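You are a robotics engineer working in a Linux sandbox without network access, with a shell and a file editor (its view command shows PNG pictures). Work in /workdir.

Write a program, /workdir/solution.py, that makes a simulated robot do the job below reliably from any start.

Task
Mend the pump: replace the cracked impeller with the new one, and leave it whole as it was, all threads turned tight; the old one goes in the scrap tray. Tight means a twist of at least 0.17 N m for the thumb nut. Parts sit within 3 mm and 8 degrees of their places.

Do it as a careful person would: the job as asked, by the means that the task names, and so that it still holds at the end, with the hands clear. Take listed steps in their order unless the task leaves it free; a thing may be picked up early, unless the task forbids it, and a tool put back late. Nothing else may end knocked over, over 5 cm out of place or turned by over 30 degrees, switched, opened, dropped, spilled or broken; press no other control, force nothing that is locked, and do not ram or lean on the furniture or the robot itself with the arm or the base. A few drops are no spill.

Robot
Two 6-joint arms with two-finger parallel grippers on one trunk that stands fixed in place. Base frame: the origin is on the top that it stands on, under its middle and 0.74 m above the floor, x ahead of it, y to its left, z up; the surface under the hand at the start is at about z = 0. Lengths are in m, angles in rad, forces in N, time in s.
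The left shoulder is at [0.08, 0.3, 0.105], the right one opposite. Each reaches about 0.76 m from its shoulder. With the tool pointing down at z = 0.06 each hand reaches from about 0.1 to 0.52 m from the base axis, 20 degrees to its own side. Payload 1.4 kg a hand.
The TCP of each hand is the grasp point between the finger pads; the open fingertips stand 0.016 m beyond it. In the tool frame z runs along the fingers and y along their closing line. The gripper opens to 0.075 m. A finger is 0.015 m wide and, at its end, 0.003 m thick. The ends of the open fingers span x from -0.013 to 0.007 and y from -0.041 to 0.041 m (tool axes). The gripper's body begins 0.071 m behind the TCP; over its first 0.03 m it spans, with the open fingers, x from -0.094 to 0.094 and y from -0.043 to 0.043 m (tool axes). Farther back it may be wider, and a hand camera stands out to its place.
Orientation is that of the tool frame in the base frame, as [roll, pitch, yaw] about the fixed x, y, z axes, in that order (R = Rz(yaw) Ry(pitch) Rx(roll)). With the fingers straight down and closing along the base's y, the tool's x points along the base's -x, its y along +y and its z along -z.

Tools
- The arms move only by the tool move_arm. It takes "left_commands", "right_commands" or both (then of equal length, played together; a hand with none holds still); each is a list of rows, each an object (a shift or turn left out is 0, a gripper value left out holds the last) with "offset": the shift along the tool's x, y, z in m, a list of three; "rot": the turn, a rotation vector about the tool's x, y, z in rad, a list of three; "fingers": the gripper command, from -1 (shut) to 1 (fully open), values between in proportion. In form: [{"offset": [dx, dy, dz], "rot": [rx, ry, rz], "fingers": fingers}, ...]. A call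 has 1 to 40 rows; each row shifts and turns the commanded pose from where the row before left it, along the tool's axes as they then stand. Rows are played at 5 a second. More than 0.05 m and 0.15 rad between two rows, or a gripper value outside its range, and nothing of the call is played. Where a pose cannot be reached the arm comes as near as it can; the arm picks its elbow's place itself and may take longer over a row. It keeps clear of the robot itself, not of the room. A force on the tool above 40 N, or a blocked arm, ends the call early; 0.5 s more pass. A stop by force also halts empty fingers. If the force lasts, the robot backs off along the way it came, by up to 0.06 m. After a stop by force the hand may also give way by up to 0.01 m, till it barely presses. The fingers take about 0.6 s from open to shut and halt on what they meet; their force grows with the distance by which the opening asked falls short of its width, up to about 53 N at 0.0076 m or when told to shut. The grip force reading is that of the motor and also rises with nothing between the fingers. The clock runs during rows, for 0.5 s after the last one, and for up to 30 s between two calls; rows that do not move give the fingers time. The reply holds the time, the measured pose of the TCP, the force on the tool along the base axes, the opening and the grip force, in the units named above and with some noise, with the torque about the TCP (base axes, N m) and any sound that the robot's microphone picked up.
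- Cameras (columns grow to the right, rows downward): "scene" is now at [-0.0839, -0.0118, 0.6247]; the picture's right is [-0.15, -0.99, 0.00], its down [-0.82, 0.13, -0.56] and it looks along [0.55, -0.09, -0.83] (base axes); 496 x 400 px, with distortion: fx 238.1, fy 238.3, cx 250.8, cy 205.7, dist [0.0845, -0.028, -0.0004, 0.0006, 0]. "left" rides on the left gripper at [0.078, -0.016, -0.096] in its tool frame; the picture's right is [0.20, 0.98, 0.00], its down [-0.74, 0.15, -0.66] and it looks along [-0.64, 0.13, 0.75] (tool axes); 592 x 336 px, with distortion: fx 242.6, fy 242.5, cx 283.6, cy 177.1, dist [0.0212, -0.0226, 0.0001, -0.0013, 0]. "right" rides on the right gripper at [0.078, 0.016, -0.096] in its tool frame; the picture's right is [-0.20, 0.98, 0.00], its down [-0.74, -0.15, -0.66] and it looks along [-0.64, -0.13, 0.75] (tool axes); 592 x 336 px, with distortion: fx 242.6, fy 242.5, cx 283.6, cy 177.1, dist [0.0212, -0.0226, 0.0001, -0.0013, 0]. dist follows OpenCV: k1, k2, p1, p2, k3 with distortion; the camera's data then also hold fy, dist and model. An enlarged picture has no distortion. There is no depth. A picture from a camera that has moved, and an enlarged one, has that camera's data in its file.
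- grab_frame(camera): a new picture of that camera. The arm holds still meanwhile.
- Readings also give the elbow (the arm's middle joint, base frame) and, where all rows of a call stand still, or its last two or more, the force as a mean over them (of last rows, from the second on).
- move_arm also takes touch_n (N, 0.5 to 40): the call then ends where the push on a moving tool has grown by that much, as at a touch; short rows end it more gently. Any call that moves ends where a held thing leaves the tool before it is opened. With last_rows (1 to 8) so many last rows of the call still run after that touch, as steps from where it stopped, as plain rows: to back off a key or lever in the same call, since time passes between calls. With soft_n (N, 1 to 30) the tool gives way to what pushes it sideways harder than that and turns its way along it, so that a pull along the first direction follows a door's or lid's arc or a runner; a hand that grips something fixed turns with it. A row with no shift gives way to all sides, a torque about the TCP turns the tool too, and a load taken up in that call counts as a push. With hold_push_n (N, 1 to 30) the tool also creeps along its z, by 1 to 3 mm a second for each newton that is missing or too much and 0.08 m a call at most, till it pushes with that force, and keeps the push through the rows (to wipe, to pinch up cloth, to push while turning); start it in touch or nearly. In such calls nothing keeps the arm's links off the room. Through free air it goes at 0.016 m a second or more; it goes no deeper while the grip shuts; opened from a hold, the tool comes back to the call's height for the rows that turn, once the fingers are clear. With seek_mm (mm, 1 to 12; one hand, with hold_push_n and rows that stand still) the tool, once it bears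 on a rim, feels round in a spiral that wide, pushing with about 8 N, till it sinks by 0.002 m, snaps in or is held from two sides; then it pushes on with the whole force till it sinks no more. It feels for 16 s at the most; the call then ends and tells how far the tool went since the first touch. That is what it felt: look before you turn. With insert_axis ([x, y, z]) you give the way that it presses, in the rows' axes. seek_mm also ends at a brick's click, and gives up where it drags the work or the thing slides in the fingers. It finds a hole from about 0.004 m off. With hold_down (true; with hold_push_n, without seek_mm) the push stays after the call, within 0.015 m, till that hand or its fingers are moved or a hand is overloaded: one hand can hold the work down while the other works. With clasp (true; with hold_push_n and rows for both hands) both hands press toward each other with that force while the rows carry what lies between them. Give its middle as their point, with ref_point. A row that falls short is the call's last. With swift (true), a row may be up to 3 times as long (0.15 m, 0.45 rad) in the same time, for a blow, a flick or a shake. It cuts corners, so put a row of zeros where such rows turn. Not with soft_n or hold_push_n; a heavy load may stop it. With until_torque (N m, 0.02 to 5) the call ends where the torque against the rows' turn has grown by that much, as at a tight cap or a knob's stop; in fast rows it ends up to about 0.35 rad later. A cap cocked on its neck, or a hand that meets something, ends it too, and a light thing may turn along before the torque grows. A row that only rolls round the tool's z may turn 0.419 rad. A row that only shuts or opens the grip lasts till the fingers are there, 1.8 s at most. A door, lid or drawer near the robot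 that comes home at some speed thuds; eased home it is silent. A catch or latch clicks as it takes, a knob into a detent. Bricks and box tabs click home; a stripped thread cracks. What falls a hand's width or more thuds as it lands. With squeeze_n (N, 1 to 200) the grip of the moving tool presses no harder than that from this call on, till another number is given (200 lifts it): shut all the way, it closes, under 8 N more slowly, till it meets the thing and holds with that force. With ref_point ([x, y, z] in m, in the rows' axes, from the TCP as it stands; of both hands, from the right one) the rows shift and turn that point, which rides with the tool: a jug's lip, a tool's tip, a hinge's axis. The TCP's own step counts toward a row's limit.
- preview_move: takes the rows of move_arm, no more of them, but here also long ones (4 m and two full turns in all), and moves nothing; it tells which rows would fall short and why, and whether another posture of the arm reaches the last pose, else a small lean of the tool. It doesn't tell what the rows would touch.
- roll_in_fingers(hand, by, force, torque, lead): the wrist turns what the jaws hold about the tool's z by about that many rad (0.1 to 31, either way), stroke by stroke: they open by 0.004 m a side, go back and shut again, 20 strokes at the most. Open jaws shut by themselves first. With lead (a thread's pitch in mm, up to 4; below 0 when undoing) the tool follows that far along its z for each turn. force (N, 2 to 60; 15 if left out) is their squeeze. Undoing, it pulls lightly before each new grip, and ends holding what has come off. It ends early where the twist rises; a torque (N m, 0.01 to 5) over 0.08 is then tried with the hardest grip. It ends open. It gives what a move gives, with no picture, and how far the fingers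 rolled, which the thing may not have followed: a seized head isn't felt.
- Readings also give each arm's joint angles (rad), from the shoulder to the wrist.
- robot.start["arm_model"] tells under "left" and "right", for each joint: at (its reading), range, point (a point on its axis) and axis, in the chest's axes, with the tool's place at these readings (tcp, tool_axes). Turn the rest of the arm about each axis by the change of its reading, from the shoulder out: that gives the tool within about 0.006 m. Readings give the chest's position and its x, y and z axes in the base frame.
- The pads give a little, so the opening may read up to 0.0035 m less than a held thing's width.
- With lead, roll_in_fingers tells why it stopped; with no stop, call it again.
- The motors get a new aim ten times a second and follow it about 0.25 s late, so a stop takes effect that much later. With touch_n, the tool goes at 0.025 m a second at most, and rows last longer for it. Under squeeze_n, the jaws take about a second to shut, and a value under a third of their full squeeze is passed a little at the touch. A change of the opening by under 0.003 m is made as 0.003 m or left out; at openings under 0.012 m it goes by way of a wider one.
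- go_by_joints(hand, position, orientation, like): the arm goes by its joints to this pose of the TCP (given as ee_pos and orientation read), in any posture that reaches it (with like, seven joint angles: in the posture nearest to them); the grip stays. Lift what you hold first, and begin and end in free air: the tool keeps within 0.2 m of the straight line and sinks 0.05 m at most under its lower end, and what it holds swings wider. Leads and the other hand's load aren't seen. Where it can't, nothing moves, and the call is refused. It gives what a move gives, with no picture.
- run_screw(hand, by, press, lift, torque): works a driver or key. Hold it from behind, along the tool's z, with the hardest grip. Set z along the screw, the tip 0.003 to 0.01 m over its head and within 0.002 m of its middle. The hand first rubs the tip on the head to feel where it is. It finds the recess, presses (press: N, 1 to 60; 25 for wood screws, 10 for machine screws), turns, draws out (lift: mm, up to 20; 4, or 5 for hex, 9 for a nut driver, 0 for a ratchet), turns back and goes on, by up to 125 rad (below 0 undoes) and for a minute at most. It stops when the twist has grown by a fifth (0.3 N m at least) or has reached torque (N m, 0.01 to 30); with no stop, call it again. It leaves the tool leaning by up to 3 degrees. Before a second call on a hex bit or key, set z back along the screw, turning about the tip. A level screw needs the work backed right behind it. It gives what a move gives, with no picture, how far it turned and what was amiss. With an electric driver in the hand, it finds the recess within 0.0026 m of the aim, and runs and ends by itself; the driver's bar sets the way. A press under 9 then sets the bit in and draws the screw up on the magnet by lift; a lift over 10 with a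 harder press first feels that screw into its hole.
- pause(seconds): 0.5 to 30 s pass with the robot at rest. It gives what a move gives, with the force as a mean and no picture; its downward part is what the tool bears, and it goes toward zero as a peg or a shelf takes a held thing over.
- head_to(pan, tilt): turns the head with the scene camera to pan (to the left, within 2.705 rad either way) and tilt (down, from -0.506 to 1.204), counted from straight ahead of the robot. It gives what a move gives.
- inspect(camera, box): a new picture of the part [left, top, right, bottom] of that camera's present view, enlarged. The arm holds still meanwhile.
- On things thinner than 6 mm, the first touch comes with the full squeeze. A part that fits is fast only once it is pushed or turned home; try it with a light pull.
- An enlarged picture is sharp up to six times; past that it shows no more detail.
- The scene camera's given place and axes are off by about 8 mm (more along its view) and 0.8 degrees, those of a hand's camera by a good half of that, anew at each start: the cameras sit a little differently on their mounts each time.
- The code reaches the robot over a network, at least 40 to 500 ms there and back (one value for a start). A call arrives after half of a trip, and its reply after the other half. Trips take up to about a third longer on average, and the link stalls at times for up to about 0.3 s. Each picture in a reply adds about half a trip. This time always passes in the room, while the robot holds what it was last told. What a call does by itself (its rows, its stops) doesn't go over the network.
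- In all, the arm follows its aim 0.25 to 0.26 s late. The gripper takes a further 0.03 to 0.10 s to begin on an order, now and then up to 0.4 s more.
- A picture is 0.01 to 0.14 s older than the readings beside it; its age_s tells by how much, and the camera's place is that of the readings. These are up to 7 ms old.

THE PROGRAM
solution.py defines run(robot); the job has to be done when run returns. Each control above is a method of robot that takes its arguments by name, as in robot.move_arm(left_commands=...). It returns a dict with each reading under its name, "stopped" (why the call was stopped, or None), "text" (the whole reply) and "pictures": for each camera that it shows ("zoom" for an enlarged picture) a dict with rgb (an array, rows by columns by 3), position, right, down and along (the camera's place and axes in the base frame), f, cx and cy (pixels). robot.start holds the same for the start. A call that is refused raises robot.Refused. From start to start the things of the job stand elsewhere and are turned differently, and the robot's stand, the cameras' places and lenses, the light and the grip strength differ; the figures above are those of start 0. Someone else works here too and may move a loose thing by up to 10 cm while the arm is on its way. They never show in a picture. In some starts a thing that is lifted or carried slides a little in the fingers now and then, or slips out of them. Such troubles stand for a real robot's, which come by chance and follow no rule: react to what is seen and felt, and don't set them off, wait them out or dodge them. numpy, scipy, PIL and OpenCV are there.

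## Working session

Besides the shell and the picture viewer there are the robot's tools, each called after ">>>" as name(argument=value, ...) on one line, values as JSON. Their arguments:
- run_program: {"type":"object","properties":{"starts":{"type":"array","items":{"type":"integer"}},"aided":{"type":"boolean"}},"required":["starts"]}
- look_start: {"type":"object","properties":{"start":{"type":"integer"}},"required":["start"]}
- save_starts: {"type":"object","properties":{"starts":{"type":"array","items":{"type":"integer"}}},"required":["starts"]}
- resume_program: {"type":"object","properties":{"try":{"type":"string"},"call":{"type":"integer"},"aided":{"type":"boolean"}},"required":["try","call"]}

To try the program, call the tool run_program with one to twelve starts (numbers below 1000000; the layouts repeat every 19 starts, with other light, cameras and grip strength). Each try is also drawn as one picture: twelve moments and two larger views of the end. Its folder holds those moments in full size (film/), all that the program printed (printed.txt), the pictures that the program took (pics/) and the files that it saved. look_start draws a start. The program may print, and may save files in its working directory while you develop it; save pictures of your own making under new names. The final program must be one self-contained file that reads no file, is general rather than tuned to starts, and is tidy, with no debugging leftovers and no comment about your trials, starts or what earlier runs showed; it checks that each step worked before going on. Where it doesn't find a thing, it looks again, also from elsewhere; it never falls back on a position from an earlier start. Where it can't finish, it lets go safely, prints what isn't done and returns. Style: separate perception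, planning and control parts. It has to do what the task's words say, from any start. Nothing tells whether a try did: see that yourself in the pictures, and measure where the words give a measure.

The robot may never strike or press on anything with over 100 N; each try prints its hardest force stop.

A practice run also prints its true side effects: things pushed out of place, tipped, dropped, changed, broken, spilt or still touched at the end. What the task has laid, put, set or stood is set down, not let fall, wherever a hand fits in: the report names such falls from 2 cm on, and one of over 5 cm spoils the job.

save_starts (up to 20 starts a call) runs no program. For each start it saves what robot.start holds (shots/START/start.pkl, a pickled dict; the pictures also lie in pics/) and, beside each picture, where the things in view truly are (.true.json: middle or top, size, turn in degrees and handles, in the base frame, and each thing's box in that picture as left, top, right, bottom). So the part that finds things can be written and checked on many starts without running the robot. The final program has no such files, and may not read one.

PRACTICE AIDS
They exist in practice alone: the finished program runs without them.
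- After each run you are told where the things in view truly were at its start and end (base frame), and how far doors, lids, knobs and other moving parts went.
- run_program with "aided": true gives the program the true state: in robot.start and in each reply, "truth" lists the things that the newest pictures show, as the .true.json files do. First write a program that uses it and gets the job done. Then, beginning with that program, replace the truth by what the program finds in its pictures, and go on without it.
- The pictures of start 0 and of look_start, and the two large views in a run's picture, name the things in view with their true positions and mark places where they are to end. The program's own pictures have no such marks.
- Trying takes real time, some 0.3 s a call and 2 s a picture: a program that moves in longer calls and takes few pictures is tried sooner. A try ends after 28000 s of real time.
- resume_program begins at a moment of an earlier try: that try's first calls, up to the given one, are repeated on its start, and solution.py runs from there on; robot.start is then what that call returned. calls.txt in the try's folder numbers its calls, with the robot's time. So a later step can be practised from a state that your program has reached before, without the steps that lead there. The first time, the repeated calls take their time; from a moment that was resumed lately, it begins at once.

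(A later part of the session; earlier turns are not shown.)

```bash
cd /workdir && cat src/1_geometry.py && sed -n 1,330p src/2_perception.py
```

```text
"""Mend the pump: swap its cracked impeller for the new one and close it up tight again.

Perception fits edge models of the parts to the pictures. Planning chooses arms, grasps, resting
places and routes. Control drives the soft arms by their joints and calibrates them on the pump.
The job at the end strings the steps together and checks each of them.
"""
import contextlib
import copy
import itertools

import cv2
import numpy as np
from scipy.spatial.transform import Rotation

UP = np.array([0.0, 0.0, 1.0])


class Trouble(Exception):
    """A step could not be done."""


class Lost(Trouble):
    """A thing is no longer where an arm had it or expected it."""

    def __init__(self, thing, arm, how):
        super().__init__(f"the {thing.name} {how}")
        self.thing, self.arm = thing, arm


# ======================================================================================
# Geometry
# ======================================================================================

def pose(position=(0, 0, 0), rotation=None):
    T = np.eye(4)
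    T[:3, 3] = position
    if rotation is not None:
        T[:3, :3] = rotation
    return T


def turn(vector):
    return Rotation.from_rotvec(vector).as_matrix()


def placed(x, y, z=0.0, yaw=0.0):
    """The pose of an upright thing."""
    return pose((x, y, z), turn(yaw * UP))


def inverse(T):
    return pose(-T[:3, :3].T @ T[:3, 3], T[:3, :3].T)


def apply(T, points):
    return np.asarray(points) @ T[:3, :3].T + T[:3, 3]


def raised(T, height):
    return pose(height * UP) @ T


def gap(A, B):
    """The shift and the turn from pose A to pose B, in the outer frame."""
    return np.r_[B[:3, 3] - A[:3, 3], Rotation.from_matrix(B[:3, :3] @ A[:3, :3].T).as_rotvec()]


def apart(A, B):
    """The level distance between two poses."""
    return np.linalg.norm(A[:2, 3] - B[:2, 3])


def unit(vectors):
    return vectors / np.maximum(np.linalg.norm(vectors, axis=-1, keepdims=True), 1e-12)


def wrap(angle, period=2 * np.pi):
    return (angle + period / 2) % period - period / 2


def heading(vector):
    return np.arctan2(vector[1], vector[0])


def lean(T):
    """The angle between a frame's z and the vertical."""
    return np.arccos(np.clip(T[2, 2], -1, 1))


def levelled(T):
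    """The pose turned upright about its own origin by the shortest way."""
    return pose(T[:3, 3], turn(unit(np.cross(T[:3, 2], UP)) * lean(T)) @ T[:3, :3])


def ring(radius, z, count=24, centre=(0, 0)):
    angles = (np.arange(count) + 0.5) * 2 * np.pi / count
    return np.c_[centre[0] + radius * np.cos(angles), centre[1] + radius * np.sin(angles), np.full(count, z)]


def drum(radius, bottom, top, count=24, centre=(0, 0)):
    return np.vstack([ring(radius, z, count, centre) for z in (bottom, top)])


def pointing_down(position, yaw):
    """The tool pose with the fingers down and the hand's camera looking along yaw."""
    return pose(position, turn(yaw * UP) @ np.diag([-1.0, 1.0, -1.0]))


def tool_yaw(T):
    return heading(-T[:3, 0])


# ======================================================================================
# Perception: pictures and the fitting of edge models
# ======================================================================================

# Contrast of an edge (inside less outside) in the channels brightness, yellowness and redness.
LIGHT, YELLOW, RED = np.eye(3)
EITHER = np.zeros(3)
# When an edge shows: always, on the side facing the camera, on the other side, on the outline
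# of the whole shape, or on that outline where the line of sight grazes an upright wall.
ALWAYS, NEAR, FAR, OUTLINE, GRAZING = range(5)
TABLE = (0.02, -0.48), (0.62, 0.48)  # corners of the part of the table that is searched


def channels(rgb, blur):
    r, g, b = np.moveaxis(np.log(cv2.GaussianBlur(rgb.astype(np.float32), (0, 0), blur) + 14), 2, 0)
    return np.dstack([(r + g + b) / 3, 0.45 * r + 0.55 * g - b, 2 * (r - g)]).astype(np.float32)


class View:
    """A picture without distortion, and where its camera stood."""

    def __init__(self, picture):
        self.rgb, self.f = picture["rgb"], picture["f"]
        self.centre = np.array([picture["cx"], picture["cy"]])
        if "dist" in picture:
            ideal = np.array([[self.f, 0, self.centre[0]], [0, self.f, self.centre[1]], [0, 0, 1]])
            lens = ideal.copy()
            lens[1, 1] = picture["fy"]
            self.rgb = cv2.undistort(self.rgb, lens, np.array(picture["dist"], float), None, ideal)
        axes = np.c_[picture["right"], picture["down"], picture["along"]]
        self.pose = pose(picture["position"], Rotation.from_matrix(axes).as_matrix())
        self.size = np.array(self.rgb.shape[1::-1])
        self.channels = channels(self.rgb, 0.8)
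        self.covered = self.blank()

    def blank(self):
        return np.zeros(self.rgb.shape[:2], np.uint8)

    def pixels(self, points):
        """Where points in the camera's frame appear."""
        return self.centre + self.f * points[..., :2] / np.maximum(points[..., 2:], 1e-3)

    def project(self, points):
        """Where points in the base frame appear."""
        return self.pixels(apply(inverse(self.pose), points))

    def on_level(self, pixels, z):
        """The points at height z that appear at these pixels."""
        flat = (np.asarray(pixels, float) - self.centre) / self.f
        rays = np.concatenate([flat, np.ones(flat.shape[:-1] + (1,))], -1) @ self.pose[:3, :3].T
        return self.pose[:3, 3] + rays * (z - self.pose[2, 3]) / np.minimum(rays[..., 2:], -1e-3)

    def paint(self, solids):
        """The mask of convex solids, each given by its corners in the camera's frame."""
        mask = self.blank()
        for corners in solids:
            spots = np.round(np.clip(self.pixels(corners), -8000, 8000) * 8).astype(np.int32)
            cv2.fillConvexPoly(mask, cv2.convexHull(spots), 1, cv2.LINE_8, 3)
        return mask

    def covering(self, solids, margin=0.0012):
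        """This view with the parts left out that lie behind solids given in the base frame."""
        width = 2 * int(margin * self.f / 0.13 + 1.5) + 1
        mask = self.paint([apply(inverse(self.pose), corners) for corners in solids])
        view = copy.copy(self)
        view.covered = self.covered | cv2.dilate(mask, cv2.getStructuringElement(cv2.MORPH_ELLIPSE, (width, width)))
        return view

    def sample(self, image, pixels):
        spots = np.clip(np.round(pixels).astype(int), 0, self.size - 1)
        return image[spots[..., 1], spots[..., 0]]


EDGE = np.dtype([("at", float, 3), ("along", float, 3), ("out", float, 3), ("sign", float, 3),
                 ("shows", int), ("weight", float), ("loose", bool)])


def edges(points, along, out, sign, shows, weight):
    made = np.zeros(len(points), EDGE)
    for name, value in zip(EDGE.names, (points, along, out, sign, shows, weight)):
        made[name] = value
    return made


def rim(radius, z, count, sign=EITHER, shows=ALWAYS, weight=1.0, centre=(0, 0)):
    out = ring(1, 0, count)
    return edges(ring(radius, z, count, centre), np.cross(UP, out), out, sign, shows, weight)


def line(start, end, out, count, sign=EITHER, shows=ALWAYS, weight=1.0):
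    span = np.subtract(end, start)
    return edges(start + np.outer((np.arange(count) + 0.5) / count, span), unit(span), out, sign, shows, weight)


class Shape:
    """Edge points of a thing, the upright posts that can hide them and the solids of its outline."""

    def __init__(self, edge_lists=(), posts=(), solids=()):
        self.edges = np.concatenate(list(edge_lists) + [np.zeros(0, EDGE)])
        self.posts, self.solids = list(posts), list(solids)

    def __add__(self, other):
        return Shape([self.edges, other.edges], self.posts + other.posts, self.solids + other.solids)

    def mapped(self, matrix=np.eye(3), shift=np.zeros(3)):
        """The shape turned about its z or squashed, and then shifted."""
        moved = self.edges.copy()
        moved["at"] = moved["at"] @ matrix.T + shift
        moved["along"] = unit(moved["along"] @ matrix.T)
        moved["out"] = unit(moved["out"] @ np.linalg.inv(matrix))
        posts = [(*(matrix[:2, :2] @ (x, y) + shift[:2]), bottom + shift[2], top + shift[2], radius)
                 for x, y, bottom, top, radius in self.posts]
        return Shape([moved], posts, [corners @ matrix.T + shift for corners in self.solids])

    def loosened(self):
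        """The shape as a piece that has some play, at right angles to z, in a larger one."""
        shape = self.mapped()
        shape.edges["loose"] = True
        return shape

    def deformed(self, matrix, play):
        """The shape squashed, with its loose piece shifted."""
        shape = self.mapped(matrix)
        shape.edges["at"] += np.outer(shape.edges["loose"], play)
        return shape

    def behind_posts(self, eye):
        points = self.edges["at"]
        sight = eye - points
        hidden = np.zeros(len(points), bool)
        for x, y, bottom, top, radius in self.posts:
            enter, leave = np.sort([(z - points[:, 2]) / sight[:, 2] for z in (bottom, top)], axis=0).clip(0, 1)
            aside = points[:, :2] - (x, y)
            nearest = -(aside * sight[:, :2]).sum(1) / ((sight[:, :2] ** 2).sum(1) + 1e-12)
            miss = aside + np.clip(nearest, enter, leave)[:, None] * sight[:, :2]
            hidden |= (leave > enter + 0.004) & (np.linalg.norm(miss, axis=1) < radius)
        return hidden

    def seen(self, view, T):
        """The edges that show at pose T in the camera's frame, their pixels and outward normals."""
        points, shows = self.edges["at"], self.edges["shows"]
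        eye = inverse(T)[:3, 3]
        sight = unit(eye - points)
        facing = (sight * self.edges["out"]).sum(1)
        inner = apply(T, points)
        pixels = view.pixels(inner)
        along, out = (view.pixels(apply(T, points + 1e-4 * self.edges[key])) - pixels for key in ("along", "out"))
        normals = unit(np.c_[along[:, 1], -along[:, 0]])
        normals *= np.where((normals * out).sum(1) < 0, -1, 1)[:, None]
        good = (inner[:, 2] > 0.02) & np.all((pixels > 3) & (pixels < view.size - 4), axis=1)
        good &= ~self.behind_posts(eye) & (view.sample(view.covered, pixels) == 0)
        good &= ((shows != NEAR) | (facing > 0.08)) & ((shows != FAR) | (facing < 0.08))
        good &= (shows != GRAZING) | (np.abs(facing) < 0.2 * np.linalg.norm(sight[:, :2], axis=1))
        if self.solids:
            body = view.paint([apply(T, corners) for corners in self.solids])
            good &= (shows < OUTLINE) | (view.sample(body, pixels + 1.8 * normals) == 0)
        return self.edges[good], pixels[good], normals[good]


def nearest_edges(view, pixels, normals, signs, reach):
    """How far along each normal the picture's matching edge lies, and how clear it is (0 to 1)."""
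    steps = np.arange(-reach - 1, reach + 1.01, 0.5)
    sideways = np.c_[-normals[:, 1], normals[:, 0]]
    profile = 0
    for side in (-1, 0, 1):
        spots = ((pixels + side * sideways)[:, None] + steps[:, None] * normals[:, None]).astype(np.float32)
        profile += cv2.remap(view.channels, spots[..., 0], spots[..., 1], cv2.INTER_LINEAR,
                             borderMode=cv2.BORDER_REPLICATE) / 3
    contrast, steps = profile[:, :-4] - profile[:, 4:], steps[2:-2]
    strength = np.where(signs.any(1)[:, None], np.maximum((contrast * signs[:, None]).sum(2), 0),
                        np.linalg.norm(contrast, axis=2))
    peaks = (strength[:, 1:-1] >= strength[:, :-2]) & (strength[:, 1:-1] > strength[:, 2:])
    merit = peaks * np.minimum(strength[:, 1:-1], 0.25) * np.exp(-(steps[1:-1] / reach) ** 2)
    best = merit.argmax(1) + 1
    before, peak, after = (strength[np.arange(len(pixels)), best + k] for k in (-1, 0, 1))
    between = np.clip(0.5 * (before - after) / np.minimum(before - 2 * peak + after, -1e-6), -1, 1)
    return steps[best] + 0.5 * between, (merit.max(1) > 0) * np.clip((peak - 0.03) / 0.1, 0, 1)


def squashing(axis, ratio):
    return np.eye(3) + (ratio - 1) * np.outer(axis, axis)


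class Fit:
    """A shape's pose in the base frame, and the share of its edges that the picture bears out."""

    def __init__(self, T, support, count=0):
        self.pose, self.support, self.count = T, support, count


def refine(view, shape, start, prior, spread, reach, squash):
    """Pulls a pose in the camera's frame onto the picture's edges by robust least squares.

    Fitted along with it are the squash, the play of a loose piece, and the swell: by how many
    pixels the colour of a thing bleeds over its outline."""
    axis, expected = squash or (UP, 1.0)
    stiffness = np.diag([0.0] * 6 + [0.03 ** -2 if squash else 1e12] + [0.001 ** -2] * 2 + [1.0])
    stiffness[:6, :6] = np.linalg.inv(spread if np.ndim(spread) == 2 else np.diag(np.square(spread)))
    T, ratio, play, swell = start, expected, np.zeros(3), 0.0
    for reach in np.maximum(reach * np.array([1, 0.8, 0.6, 0.4, 0.25, 0]), 2):
        shown, pixels, normals = shape.deformed(squashing(axis, ratio), play).seen(view, T)
        if len(shown) < 12:
            return Fit(view.pose @ prior, 0.0)
        loose, outline = shown["loose"][:, None], shown["shows"] >= OUTLINE
        pixels = pixels + swell * outline[:, None] * normals
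        offsets, clarity = nearest_edges(view, pixels, normals, shown["sign"], reach)
        targets = pixels + offsets[:, None] * normals
        rigid = (shown["at"] - loose * play) @ squashing(axis, 1 / ratio)
        for _ in range(4):
            points = rigid @ squashing(axis, ratio) + loose * play
            inner = apply(T, points)
            misses = ((targets - view.pixels(inner)) * normals).sum(1) - swell * outline
            slope = np.c_[normals, -(normals * inner[:, :2]).sum(1) / inner[:, 2]] * (view.f / inner[:, 2:]) @ T[:3, :3]
            J = np.c_[slope, np.cross(points, slope), (slope @ axis) * (rigid @ axis), loose * slope[:, :2], outline]
            weights = clarity * shown["weight"] / (1 + (4 * misses / reach) ** 2)
            home = np.r_[gap(np.eye(4), inverse(T) @ prior), expected - ratio, -play[:2], -swell]
            step = np.linalg.solve(J.T @ (weights[:, None] * J) + stiffness, J.T @ (weights * misses) + stiffness @ home)
            T, ratio = T @ pose(step[:3], turn(step[3:6])), ratio + step[6]
            play, swell = play + np.r_[step[7:9], 0], swell + step[9]
    agreeing = shown["weight"] * clarity * (np.abs(misses) < 1)
    return Fit(view.pose @ T, agreeing.sum() / shown["weight"].sum(), len(shown))


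def slope_image(view, stride):
    """The slopes of a picture's channels, to the right and downward, smoothed for steps of stride pixels."""
    soft = channels(view.rgb, 0.6 * stride)
    slopes = np.dstack([cv2.Sobel(soft, cv2.CV_32F, dx, 1 - dx) * stride / 4 for dx in (1, 0)])
    slopes[view.covered > 0] = slopes[[0, -1]] = slopes[:, [0, -1]] = 0
    return slopes


def likeness(shown, normals, slopes):
    """How well edges agree (0 to 1) with the slopes found under them, for each of many placements."""
    across = -slopes[..., :3] * normals[..., :1] - slopes[..., 3:] * normals[..., 1:]
    along = slopes[..., :3] * normals[..., 1:] - slopes[..., 3:] * normals[..., :1]
    match = np.where(shown["sign"].any(1), (across * shown["sign"]).sum(2), np.linalg.norm(across, axis=2))
    return np.clip((match - np.linalg.norm(along, axis=2)) / 0.15, 0, 1) @ shown["weight"] / shown["weight"].sum()


def coarse_poses(view, shape, prior, span, depths, yaws):
    """Tries shifts across the view, along it and turns about the part's axis; gives the best few."""
    middle = apply(prior, shape.edges["at"].mean(0))
    scale = view.f / max(middle[2], 0.02)
    stride = max(1.5, span * scale / 16)
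    slopes = slope_image(view, stride)
    strides = round(span * scale / stride)
    shifts = stride * np.array(list(itertools.product(range(-strides, strides + 1), repeat=2)))
    found = []
    for yaw, depth in itertools.product(yaws, depths):
        T = pose(unit(middle) * depth) @ prior @ placed(0, 0, 0, yaw)
        shown, pixels, normals = shape.seen(view, T)
        if len(shown) >= 12:
            merit = likeness(shown, normals, view.sample(slopes, pixels + shifts[:, None]))
            found.append((merit.max(), pose(np.r_[shifts[merit.argmax()] * (middle[2] + depth) / view.f, 0]) @ T))
    return [T for _, T in sorted(found, key=lambda entry: -entry[0])[:3]], stride


def locate(view, shape, guess, span=0.005, depth=0.0, yaws=(0.0,), spread=(0.01, 0.01, 0.01, 0.1, 0.1, 0.1), squash=None):
    """Finds a shape within span of a guessed pose; spread says how far each freedom may stray.

    spread is six deviations or their covariance, in the shape's frame. squash is (axis, ratio)
    for a soft part that a grip has flattened by about that ratio."""
    prior = inverse(view.pose) @ guess
    depths = np.linspace(-depth, depth, 2 * int(np.ceil(depth / max(0.003, span / 5))) + 1)
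    flattened = shape.mapped(squashing(*squash)) if squash else shape
    starts, stride = coarse_poses(view, flattened, prior, span, depths, yaws)
    reach = max(12 if shape.edges["loose"].any() else 6, 2.5 * stride)
    fits = [refine(view, shape, T, prior, spread, reach, squash) for T in starts]
    return max(fits + [Fit(guess, 0.0)], key=lambda fit: fit.support)


def best_turn(view, marks, T, period):
    """The pose turned about its own axis so that the marks which tell its turn match the picture best."""
    slopes, found = slope_image(view, 1.5), []
    for yaw in np.arange(-period / 2, period / 2, 0.015):
        shown, pixels, normals = marks.seen(view, inverse(view.pose) @ T @ placed(0, 0, 0, yaw))
        if len(shown):
            found.append((len(shown) * likeness(shown, normals, view.sample(slopes, pixels[None]))[0], yaw))
    return T @ placed(0, 0, 0, max(found + [(0, 0)])[1])


def grid(area, step):
    """Points on the table between two corners, as rows along x and columns along y."""
    x, y = np.meshgrid(*(np.arange(start, end, step) for start, end in zip(*area)), indexing="ij")
    return np.dstack([x, y, 0 * x])


def blobs(view, colour, spots, height, count):
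    """Poses on a grid of spots where a patch of colour, some 16 steps wide, stands out at a height above them."""
    pixels = view.project(spots + height * UP)
    shown = np.all((pixels > 0) & (pixels < view.size - 1), axis=2) & (view.sample(view.covered, pixels) == 0)
    if not shown.any():
        return []
    value = view.sample(view.channels @ colour, pixels)
    value = np.where(shown, value - np.median(value[shown]), 0).astype(np.float32)
    strength = cv2.GaussianBlur(value, (0, 0), 4) - cv2.GaussianBlur(value, (0, 0), 10).clip(0) * 1.5
    peaks = shown & (strength > 0.05) & (strength == cv2.dilate(strength, np.ones((17, 17))))
    return [pose(spot) for spot in spots[peaks][np.argsort(-strength[peaks])[:count]]]


def sweep_grid(view, shape, spots, yaws, count):
    """The few best upright poses for a shape among a grid of spots and some turns."""
    step, spots = spots[0, 1, 1] - spots[0, 0, 1], spots.reshape(-1, 3)
    off_centre = np.abs(view.project(spots) / view.size - 0.5).max(1)
    if off_centre.min() > 0.45:
        return []
    middle, spots = spots[off_centre.argmin()], spots[off_centre < 0.5]
    slopes = slope_image(view, max(1.5, step * view.f / np.linalg.norm(middle - view.pose[:3, 3])))
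    bare = copy.copy(view)
    bare.covered, merits = view.blank(), np.zeros((len(yaws), len(spots)))
    for row, yaw in zip(merits, yaws):
        shown, _, normals = shape.mapped(turn(yaw * UP)).seen(bare, inverse(view.pose) @ pose(middle))
        thinning = len(shown) // 70 + 1
        shown, normals = shown[::thinning], normals[::thinning]
        if len(shown):
            row[:] = likeness(shown, normals, view.sample(slopes, view.project(spots[:, None] + shown["at"])))
    found = []
    for _ in range(count):
        turned, at = np.unravel_index(merits.argmax(), merits.shape)
        found.append(placed(*spots[at], yaws[turned]))
        merits[:, np.linalg.norm(spots - spots[at], axis=1) < 0.018] = 0
    return found


# ======================================================================================
# Perception: the shapes of the parts, each with its origin under its axis
# ======================================================================================

VANE_ANGLE = np.pi / 6  # of an impeller in the pump
```

```bash
cd /workdir && sed -n 330,540p src/2_perception.py && cat src/3_planning.py
```

```text
VANE_ANGLE = np.pi / 6  # of an impeller in the pump
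STUDS = [0.041 * np.array([np.cos(angle), np.sin(angle), 0]) for angle in np.radians([0, 120, 240])]
BOARD_HALF, BOARD_TOP = np.array([0.062, 0.085]), 0.015
SEAT, FLANGE, SHAFT_TIP, STUD_TIP = 0.050, 0.072, 0.074, 0.0875
COVER_TOP = FLANGE + 0.004
TRAY_HALF, TRAY_FLOOR, TRAY_TOP = np.array([0.0542, 0.0483]), 0.004, 0.028
LEAFLET = np.array([(x, y, z) for x, z in ((0, 0), (0.135, 0.265)) for y in (-0.21, 0.21)])
LEAFLET_LEAN = np.arctan2(LEAFLET[2, 0], LEAFLET[2, 2])


def board_shape():
    (x, y), lists = BOARD_HALF, []
    for side in (1, -1):
        lists += [rim(0.0041, 0.0162, 14, -YELLOW, centre=(side * 0.05, end * 0.073)) for end in (1, -1)]
        lists.append(line((side * x, -0.078, BOARD_TOP), (side * x, 0.078, BOARD_TOP), (side, 0, 0), 24, YELLOW, FAR, 0.5))
        lists.append(line((-0.056, side * y, BOARD_TOP), (0.056, side * y, BOARD_TOP), (0, side, 0), 18, YELLOW, FAR, 0.5))
    hoses = [(0, side * along, 0.038, 0.06, 0.013) for side in (1, -1) for along in (0.05, 0.062, 0.074)]
    return Shape(lists, [(0, 0, 0.06, 0.0708, 0.0495), (0, 0, BOARD_TOP, 0.06, 0.036)] + hoses)


def flange_shape():
    return Shape([rim(0.03427, FLANGE, 80, -LIGHT), rim(0.032, FLANGE, 80, LIGHT),
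                  rim(0.04994, 0.0712, 100, YELLOW, FAR, 0.5)])


def wall(radius, bottom, top, count, sign, centre=(0, 0)):
    """Upright lines round a drum, of which those at its sides show."""
    return np.concatenate([line((*at[:2], bottom), (*at[:2], top), out, count, sign, GRAZING)
                           for at, out in zip(ring(radius, 0, 16, centre), ring(1, 0, 16))])


def stud_shape(foot):
    lists = [rim(0.00292, 0.0869, 12, -YELLOW, FAR), wall(0.003, foot + 0.001, 0.0865, 8, -YELLOW)]
    return Shape(lists + [rim(0.003, foot, 12, -YELLOW, NEAR)] * (foot == FLANGE), [(0, 0, foot + 0.001, 0.0859, 0.0022)])


def cover_shape():
    lists = [rim(0.05, 0.004, 100, YELLOW, FAR), rim(0.05, 0.004, 100, EITHER, NEAR, 0.4),
             rim(0.0151, 0.004, 30, EITHER, NEAR, 0.5), rim(0.0129, 0.006, 36, -LIGHT, NEAR),
             rim(0.0129, 0.0226, 36, LIGHT, NEAR)]
    return Shape(lists, [(0, 0, 0.006, 0.0226, 0.0127), (0, 0, -0.004, 0.0036, 0.0497)])


def holes_shape():
    return Shape([rim(0.0035, 0.004, 18, -0.7 * (YELLOW + LIGHT), centre=stud) for stud in STUDS])


def nut_shape(sign):
    return Shape([rim(0.01055, 0.016, 44, sign), rim(0.0032, 0.016, 20)],
                 [(0, 0, 0.005, 0.0155, 0.012), (0, 0, 0, 0.005, 0.008)])


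def stem_shape():
    return Shape([rim(0.0081, 0.0378, 40, EITHER, FAR), rim(0.0077, 0.0205, 30, EITHER, NEAR)],
                 [(0, 0, 0.021, 0.0373, 0.0071)])


def six_vanes(vane):
    return sum((vane.mapped(turn(k * np.pi / 3 * UP)) for k in range(6)), stem_shape())


def seated_shape():
    """What shows of an impeller down in the bore: its stem and the tops of its vanes."""
    return six_vanes(Shape(line((0.0135, side * 0.00235, 0.0201), (0.0227, side * 0.00155, 0.0201), (0, side, 0), 6, LIGHT)
                           for side in (1, -1)))


def impeller_shape(sign):
    foot, top, bead, tip = 0.00125, 0.0201, 0.00204, (0.02546, 0)
    lists = [rim(bead, z, 8, sign, OUTLINE, centre=tip) for z in (foot, top)] + [wall(bead, foot, top, 6, sign, tip)]
    lists += [line((0.0128, side * 0.0024, z), (0.0227, side * 0.00155, z), (0, side, 0), 6, sign, OUTLINE)
              for side in (1, -1) for z in (foot, top)]
    blade = np.array([(x, side * y, z) for x, y in ((0.011, 0.00255), (0.0247, 0.0014)) for side in (1, -1) for z in (foot, top)])
    hub = Shape([rim(0.01224, z, 40, sign, OUTLINE) for z in (foot, 0.0205)],
                solids=[drum(0.01224, foot, 0.0205), drum(0.0079, 0.0205, 0.0383)])
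    return hub + six_vanes(Shape(lists, solids=[blade, drum(bead, foot, top, 12, tip)]))


def tray_shape():
    corners = np.array([(x, y, z) for x, y in TRAY_HALF * [(1, 1), (-1, 1), (-1, -1), (1, -1)] for z in (0.001, TRAY_TOP)])
    lists = [line(0.9 * start + 0.1 * end, 0.1 * start + 0.9 * end, unit((start + end) * (1, 1, 0)), 20, RED, OUTLINE)
             for start, end in zip(corners, np.roll(corners, 2, axis=0))]
    return Shape(lists, solids=[corners])


def leaflet_shape():
    """The outline of the leaflet, which leans back from its foot along x."""
    lists = [line(LEAFLET[0], LEAFLET[1], (-1, 0, 0), 24, -YELLOW), line(LEAFLET[2], LEAFLET[3], UP, 12)]
    return Shape(lists + [line(LEAFLET[k], LEAFLET[k + 2], LEAFLET[k], 12) for k in (0, 1)])


def finger_shape(opening, eye):
    """The edges of both fingers in the tool's frame, for a camera at eye."""
    lists = []
    for side in (1, -1):
        y = side * opening / 2
        if side * (y - eye[1]) > 0.008:
            lists.append(line((0.005, y + side * 1e-4, 0.016), (-0.004, y + side * 1e-4, 0.016), UP, 12, -LIGHT))
            lists.append(line((-0.00846, y + side * 1e-4, 0.013), (-0.03104, y + side * 1e-4, -0.02), (-1, 0, 1), 30, -LIGHT))
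        for (y0, z0), (y1, z1), count in (((0.00287, 0.0132), (0.00662, -0.0078), 20), ((0.0085, -0.0147), (0.01488, -0.03), 12)):
            lists.append(line((0.007, y + side * y0, z0), (0.007, y + side * y1, z1), (0, side, 0), count, -LIGHT))
        lists.append(line((0.006, y + side * 0.0008, 0.016), (0.006, y + side * 0.0018, 0.016), UP, 4, -LIGHT))
    return Shape(lists)


def finger_solids(opening):
    """The fingers and the slide behind them as convex solids in the tool's frame."""
    solids = [np.array(list(itertools.product((0.01, -0.094), (-0.06, 0.06), (-0.052, -0.068))))]
    for side in (1, -1):
        cuts = [[(x, side * (opening / 2 + y), z) for x in (0.007, -0.0064 - 0.684 * (0.016 - z)) for y in (0, thickness)]
                for z, thickness in ((0.016, 0.0024), (-0.012, 0.0074), (-0.052, 0.024))]
        solids += [np.array(lower + upper) for lower, upper in zip(cuts, cuts[1:])]
    return solids



# ======================================================================================
# Perception: the loose things
# ======================================================================================

FIRM, SLIPPING = 200, 30  # squeezes: the hardest, and one that slips before a nut is strained


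class Thing:
    """Something loose. Its bulk is given as tiers of (radius, bottom, top); period is the turn after
    which it looks the same, and marks are small features that alone tell that turn."""
    colour = period = marks = None

    def __init__(self, name):
        self.name, self.pose = name, None
        self.radius, self.height = max(tier[0] for tier in self.tiers), self.tiers[-1][2]

    def solids(self, T, margin=0.0):
        return [apply(T, drum(radius + margin, bottom - margin / 2, top + margin / 2)) for radius, bottom, top in self.tiers]

    def bounds(self, T, margin=0.0):
        return np.vstack(self.solids(T, margin))

    def turns(self):
        """The turns about its axis that a search has to try."""
        return np.arange(-self.period / 2, self.period / 2, 0.12) if self.period and not self.marks else (0.0,)

    def candidates(self, view, area, ground):
        """Poses in an area where a picture suggests it; ground lifts points onto what they stand over."""
        spots = ground(grid(area, self.radius / 8))
        if self.colour is None:
            return sweep_grid(view, self.shape, spots, self.turns(), 3)
        return blobs(view, self.colour, spots, self.tiers[0][2] * 0.6, 3)

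    def measure(self, view, guess, span, spread, any_turn=False, squash=None):
        """Fits it to a picture near a guess; spread is how far it may stray: level, in height and in lean."""
        level, height, tilt = spread
        spread = (level, level, height, tilt, tilt, 1e-3 if not self.period else 30 if any_turn else 0.1)
        fit = locate(view, self.shape, guess, span, 1.3 * height, self.turns() if any_turn else (0.0,), spread, squash)
        if self.marks and fit.support > 0.3:
            fit = locate(view, self.shape, best_turn(view, self.marks, fit.pose, self.period), 0.001, spread=spread[:5] + (0.02,))
        return fit


class Tray(Thing):
    shape, colour, period = tray_shape(), RED, np.pi
    tiers = [(0.06, 0, TRAY_TOP)]

    def contains(self, points):
        return np.all(np.abs(apply(inverse(self.pose), points)[..., :2]) < TRAY_HALF, axis=-1)


class Part(Thing):
    """A part of the pump. Its foot first meets the pump at the height entry, is on once it has sunk by
    bite, and is home at seat; seated is what shows of it there. It is held hold_at above its foot,
    where it is width wide."""
    squeeze, soft, weight, turn_play = FIRM, False, 0.0, 0.05

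    def __init__(self, name, axis=np.zeros(3), fitted=True):
        super().__init__(name)
        self.axis, self.fitted, self.grip = axis, fitted, None
        self.least_width, self.open_width = self.width * (0.3 if self.soft else 0.75), self.width + 0.02
        self.headroom = self.height - self.hold_at + 0.016  # the rise that takes the fingertips off it

    def grasp_point(self):
        return apply(self.pose, self.hold_at * UP)


class Nut(Part):
    shape, seated = nut_shape(EITHER), nut_shape(-YELLOW)
    tiers = [(0.008, 0, 0.005), (0.0115, 0.005, 0.016)]
    hold_at, width, turn_play = 0.0245, 0.023, 0.3
    seat, entry, bite, push = COVER_TOP, STUD_TIP, 0.004, 2


class Cover(Part):
    shape, seated, marks = cover_shape() + holes_shape(), cover_shape(), holes_shape()
    colour, period = YELLOW, 2 * np.pi / 3
    tiers = [(0.05, 0, 0.004), (0.015, 0.004, 0.025)]
    hold_at, width, weight, turn_play = 0.0235, 0.026, 3.0, 0.012
    seat, entry, bite, push = FLANGE, STUD_TIP, 0.006, 8


class Impeller(Part):
    shape, seated, period = impeller_shape(EITHER), seated_shape(), np.pi / 3
    tiers = [(0.0275, 0, 0.0205), (0.0082, 0.0205, 0.039)]
    hold_at, width = 0.042, 0.016
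    seat, entry, bite, push = SEAT, SHAFT_TIP, 0.008, 30


class NewImpeller(Impeller):
    shape, colour = impeller_shape(-YELLOW), -YELLOW
    squeeze, soft = 12, True

# ======================================================================================
# Planning: kinematics, obstacles, grasps and routes
# ======================================================================================

SHOULDER, WRIST_PITCH = 1, 3
MOST_ROLL = 2.0  # how far the tool may turn either way from pointing away from its arm's foot


class Chain:
    """The kinematics of one arm."""

    def __init__(self, model, chest):
        self.joints = [i for i, axis in enumerate(model["axis"]) if np.linalg.norm(axis) > 0.5]
        self.rest, points, axes, limits = (np.array(model[key], float)[self.joints] for key in ("at", "point", "axis", "range"))
        self.points, self.axes = points, unit(axes)
        self.low, self.high = limits.T
        self.tip = pose(model["tcp"], Rotation.from_matrix(np.array(model["tool_axes"]).T).as_matrix())
        self.root = chest

    def corrected(self, shift, offsets):
        """The same arm with its foot shifted and constant offsets on its joints."""
        chain = copy.copy(self)
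        chain.root, chain.rest = shift @ self.root, self.rest - offsets
        return chain

    def carrying(self, grip):
        """The same arm ending in a part that sits at this pose in the tool's frame."""
        chain = copy.copy(self)
        chain.tip = self.tip @ grip
        return chain

    @property
    def foot(self):
        return apply(self.root, self.points[0])

    def pose_and_jacobian(self, q):
        T, axes, points = self.root, [], []
        for axis, point, R in zip(self.axes, self.points, turn(self.axes * (q - self.rest)[:, None])):
            axes.append(T[:3, :3] @ axis)
            points.append(apply(T, point))
            T = T @ pose(point - R @ point, R)
        T = T @ self.tip
        return T, np.r_[np.cross(axes, T[:3, 3] - points).T, np.transpose(axes)]

    def pose(self, q):
        return self.pose_and_jacobian(q)[0]

    def solve(self, goal, seed, margin=0.02):
        """Joint angles for a pose. At a joint's limit the place is kept and the tool leans."""
        weights = np.array([1, 1, 1, 0.02, 0.02, 0.02])
        low, high = self.low + margin, self.high - margin
        q = np.clip(seed, low, high)
        for _ in range(25):
            T, J = self.pose_and_jacobian(q)
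            J, miss, free = J * weights[:, None], gap(T, goal) * weights, np.ones(6)
            for _ in range(2):
                A = J * free
                step = np.linalg.solve(A.T @ A + 1e-7 * np.eye(6), A.T @ miss)
                free = free * ~(((q <= low) & (step < 0)) | ((q >= high) & (step > 0)))
                if free.all():
                    break
            q = np.clip(q + step * min(1, 0.4 / (np.abs(step).max() + 1e-12)), low, high)
            if np.abs(step).max() < 1e-4:
                break
        return q

    def follow(self, poses, seed):
        path = [seed]
        for T in poses:
            path.append(self.solve(T, path[-1]))
        return np.array(path[1:])

    def tool_at(self, position, roll):
        """The tool pointing down at a position, turned by roll from facing away from the foot."""
        return pointing_down(position, heading(position - self.foot) + roll)

    def roll_of(self, T):
        return wrap(tool_yaw(T) - heading(T[:3, 3] - self.foot))

    def sweep(self, start, end, pace=0.04, turn_pace=0.35):
        """Tool poses along a straight line, the roll changing evenly; the last is the end itself."""
        first, last = self.roll_of(start), self.roll_of(end)
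        way = end[:3, 3] - start[:3, 3]
        count = int(np.ceil(max(np.linalg.norm(way) / pace, abs(last - first) / turn_pace, 1e-3)))
        shares = np.arange(1, count) / count
        return [self.tool_at(start[:3, 3] + share * way, first + share * (last - first)) for share in shares] + [end]


class Block:
    """A box about a pose, its sides rounded out by a radius: a drum where the box has no width."""

    def __init__(self, T, half, radius=0.0):
        self.inward, self.half, self.radius = inverse(T), np.array(half), radius

    @classmethod
    def standing(cls, T, height, half=(0, 0), radius=0.0):
        return cls(T @ pose(height / 2 * UP), (*half, height / 2), radius)

    def distance(self, points):
        beyond = np.abs(apply(self.inward, points)) - self.half
        aside = np.linalg.norm(beyond[..., :2].clip(0), axis=-1) + beyond[..., :2].max(-1).clip(None, 0) - self.radius
        return np.hypot(aside.clip(0), beyond[..., 2].clip(0)) + np.maximum(aside, beyond[..., 2]).clip(None, 0)


def clearance(points, blocks):
    return min([block.distance(points).min() for block in blocks] + [1.0])


def hand_points(opening):
    """Points over the fingers, the gripper's body and its camera, in the tool's frame."""
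    points = []
    for z in np.linspace(0.016, -0.068, 8):
        depth = 0.016 - z
        thickness = 0.0024 + 0.18 * depth + 0.2 * max(depth - 0.028, 0)
        across = np.linspace(0.007, -0.0064 - 0.684 * depth, 3)
        points += [(x, side * (opening / 2 + y), z) for x in across for side in (1, -1) for y in (0, thickness)]
    points += itertools.product(np.linspace(-0.094, 0.105, 11), np.linspace(-0.043, 0.043, 5), (-0.071, -0.11))
    points += itertools.product((-0.094, 0.0), (-0.05, 0.05), (-0.15, -0.2))
    return np.array(points)


def lean_needed(chain, T):
    """How far the tool must depart from a pose to get there, in rad; a missed place counts heavily."""
    miss = gap(chain.pose(chain.solve(T, ready_angles(chain, T), margin=0.04)), T)
    return np.linalg.norm(miss[3:]) + 50 * np.linalg.norm(miss[:3])


def ready_angles(chain, T):
    """A seed for solving: the arm's starting posture, swung and rolled toward a pose."""
    q = (chain.low + chain.high) / 2
    q[1:5] = 0.44, 1.3, 1.4, 1.565
    q[0] = heading(T[:3, 3] - chain.foot) * np.sign(chain.axes[0, 2])
    q[5] = chain.roll_of(T) * np.sign(chain.axes[5, 2])
    return q


def grasp_cost(chain, T, rise, points, blocks):
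    """How bad it is to work at a tool pose and rise from it: out of reach, or close to things."""
    room = min(clearance(apply(raised(T, height), points), blocks) for height in (0, rise))
    unreached = lean_needed(chain, T) + 0.3 * lean_needed(chain, raised(T, rise))
    return 100 * unreached + 200 * max(0.02 - room, 0) ** 2 / 0.02 + 1000 * max(0.004 - room, 0) + 10 * (abs(chain.roll_of(T)) > MOST_ROLL + 0.01)


def best_grasp(chain, position, rise, points, blocks, extra=lambda T: 0.0):
    """The best tool pose pointing down at a position, and its cost."""
    choices = [chain.tool_at(position, roll) for roll in np.linspace(-1.9, 1.9, 21)]
    costs = [grasp_cost(chain, T, rise, points, blocks) + extra(T) + 0.05 * abs(chain.roll_of(T)) for T in choices]
    return choices[np.argmin(costs)], min(costs)


def stroke_range(chain, position, rise, points, blocks):
    """The widest span of roll to turn through at a position; at its ends the tool can rise upright."""
    rolls = np.linspace(-MOST_ROLL, MOST_ROLL, 29)
    poses = [chain.tool_at(position, roll) for roll in rolls]
    passable = [lean_needed(chain, T) < 0.13 and clearance(apply(T, points), blocks) > 0.008 for T in poses]
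    spans = [[rolls[k] for k in span if lean_needed(chain, raised(poses[k], rise)) < 0.02]
             for good, span in itertools.groupby(range(len(rolls)), passable.__getitem__) if good]
    return max([(span[0], span[-1]) for span in spans if span] + [(0, 0)], key=lambda ends: ends[1] - ends[0])


def route(chain, q, goal, points, blocks, margin=0.014):
    """Legs of tool poses that rise, cross over the blocks as low as is safe, and come down on the goal."""
    start = chain.pose(q)
    lowest = max(start[2, 3], goal[2, 3])
    best = None
    for height, bow in itertools.product(lowest + np.arange(0, 0.16, 0.008), (0, 0.05, 0.1)):
        first, last = (chain.tool_at(np.r_[T[:2, 3], height], chain.roll_of(T)) for T in (start, goal))
        middle = (first[:3, 3] + last[:3, 3]) / 2 - (bow, 0, 0)
        middle = chain.tool_at(middle, (chain.roll_of(first) + chain.roll_of(last)) / 2)
        corners = [first, middle, last] if bow else [first, last]
        fine = [T for A, B in zip(corners, corners[1:]) for T in chain.sweep(A, B, 0.01, 0.12)]
        room = clearance(np.array([apply(T, points) for T in [first] + fine]), blocks)
        merit = min(room, margin) - 0.02 * bow - 0.03 * (height - lowest)
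        if best is None or merit > best[0]:
            best = merit, corners
        if room >= margin and not bow:
            break
    corners = [start] + [T for T in best[1] if min(np.linalg.norm(T[:3, 3] - end[:3, 3]) for end in (start, goal)) > 0.003] + [goal]
    return [chain.sweep(A, B, 0.03, 0.3) for A, B in zip(corners, corners[1:])]
```

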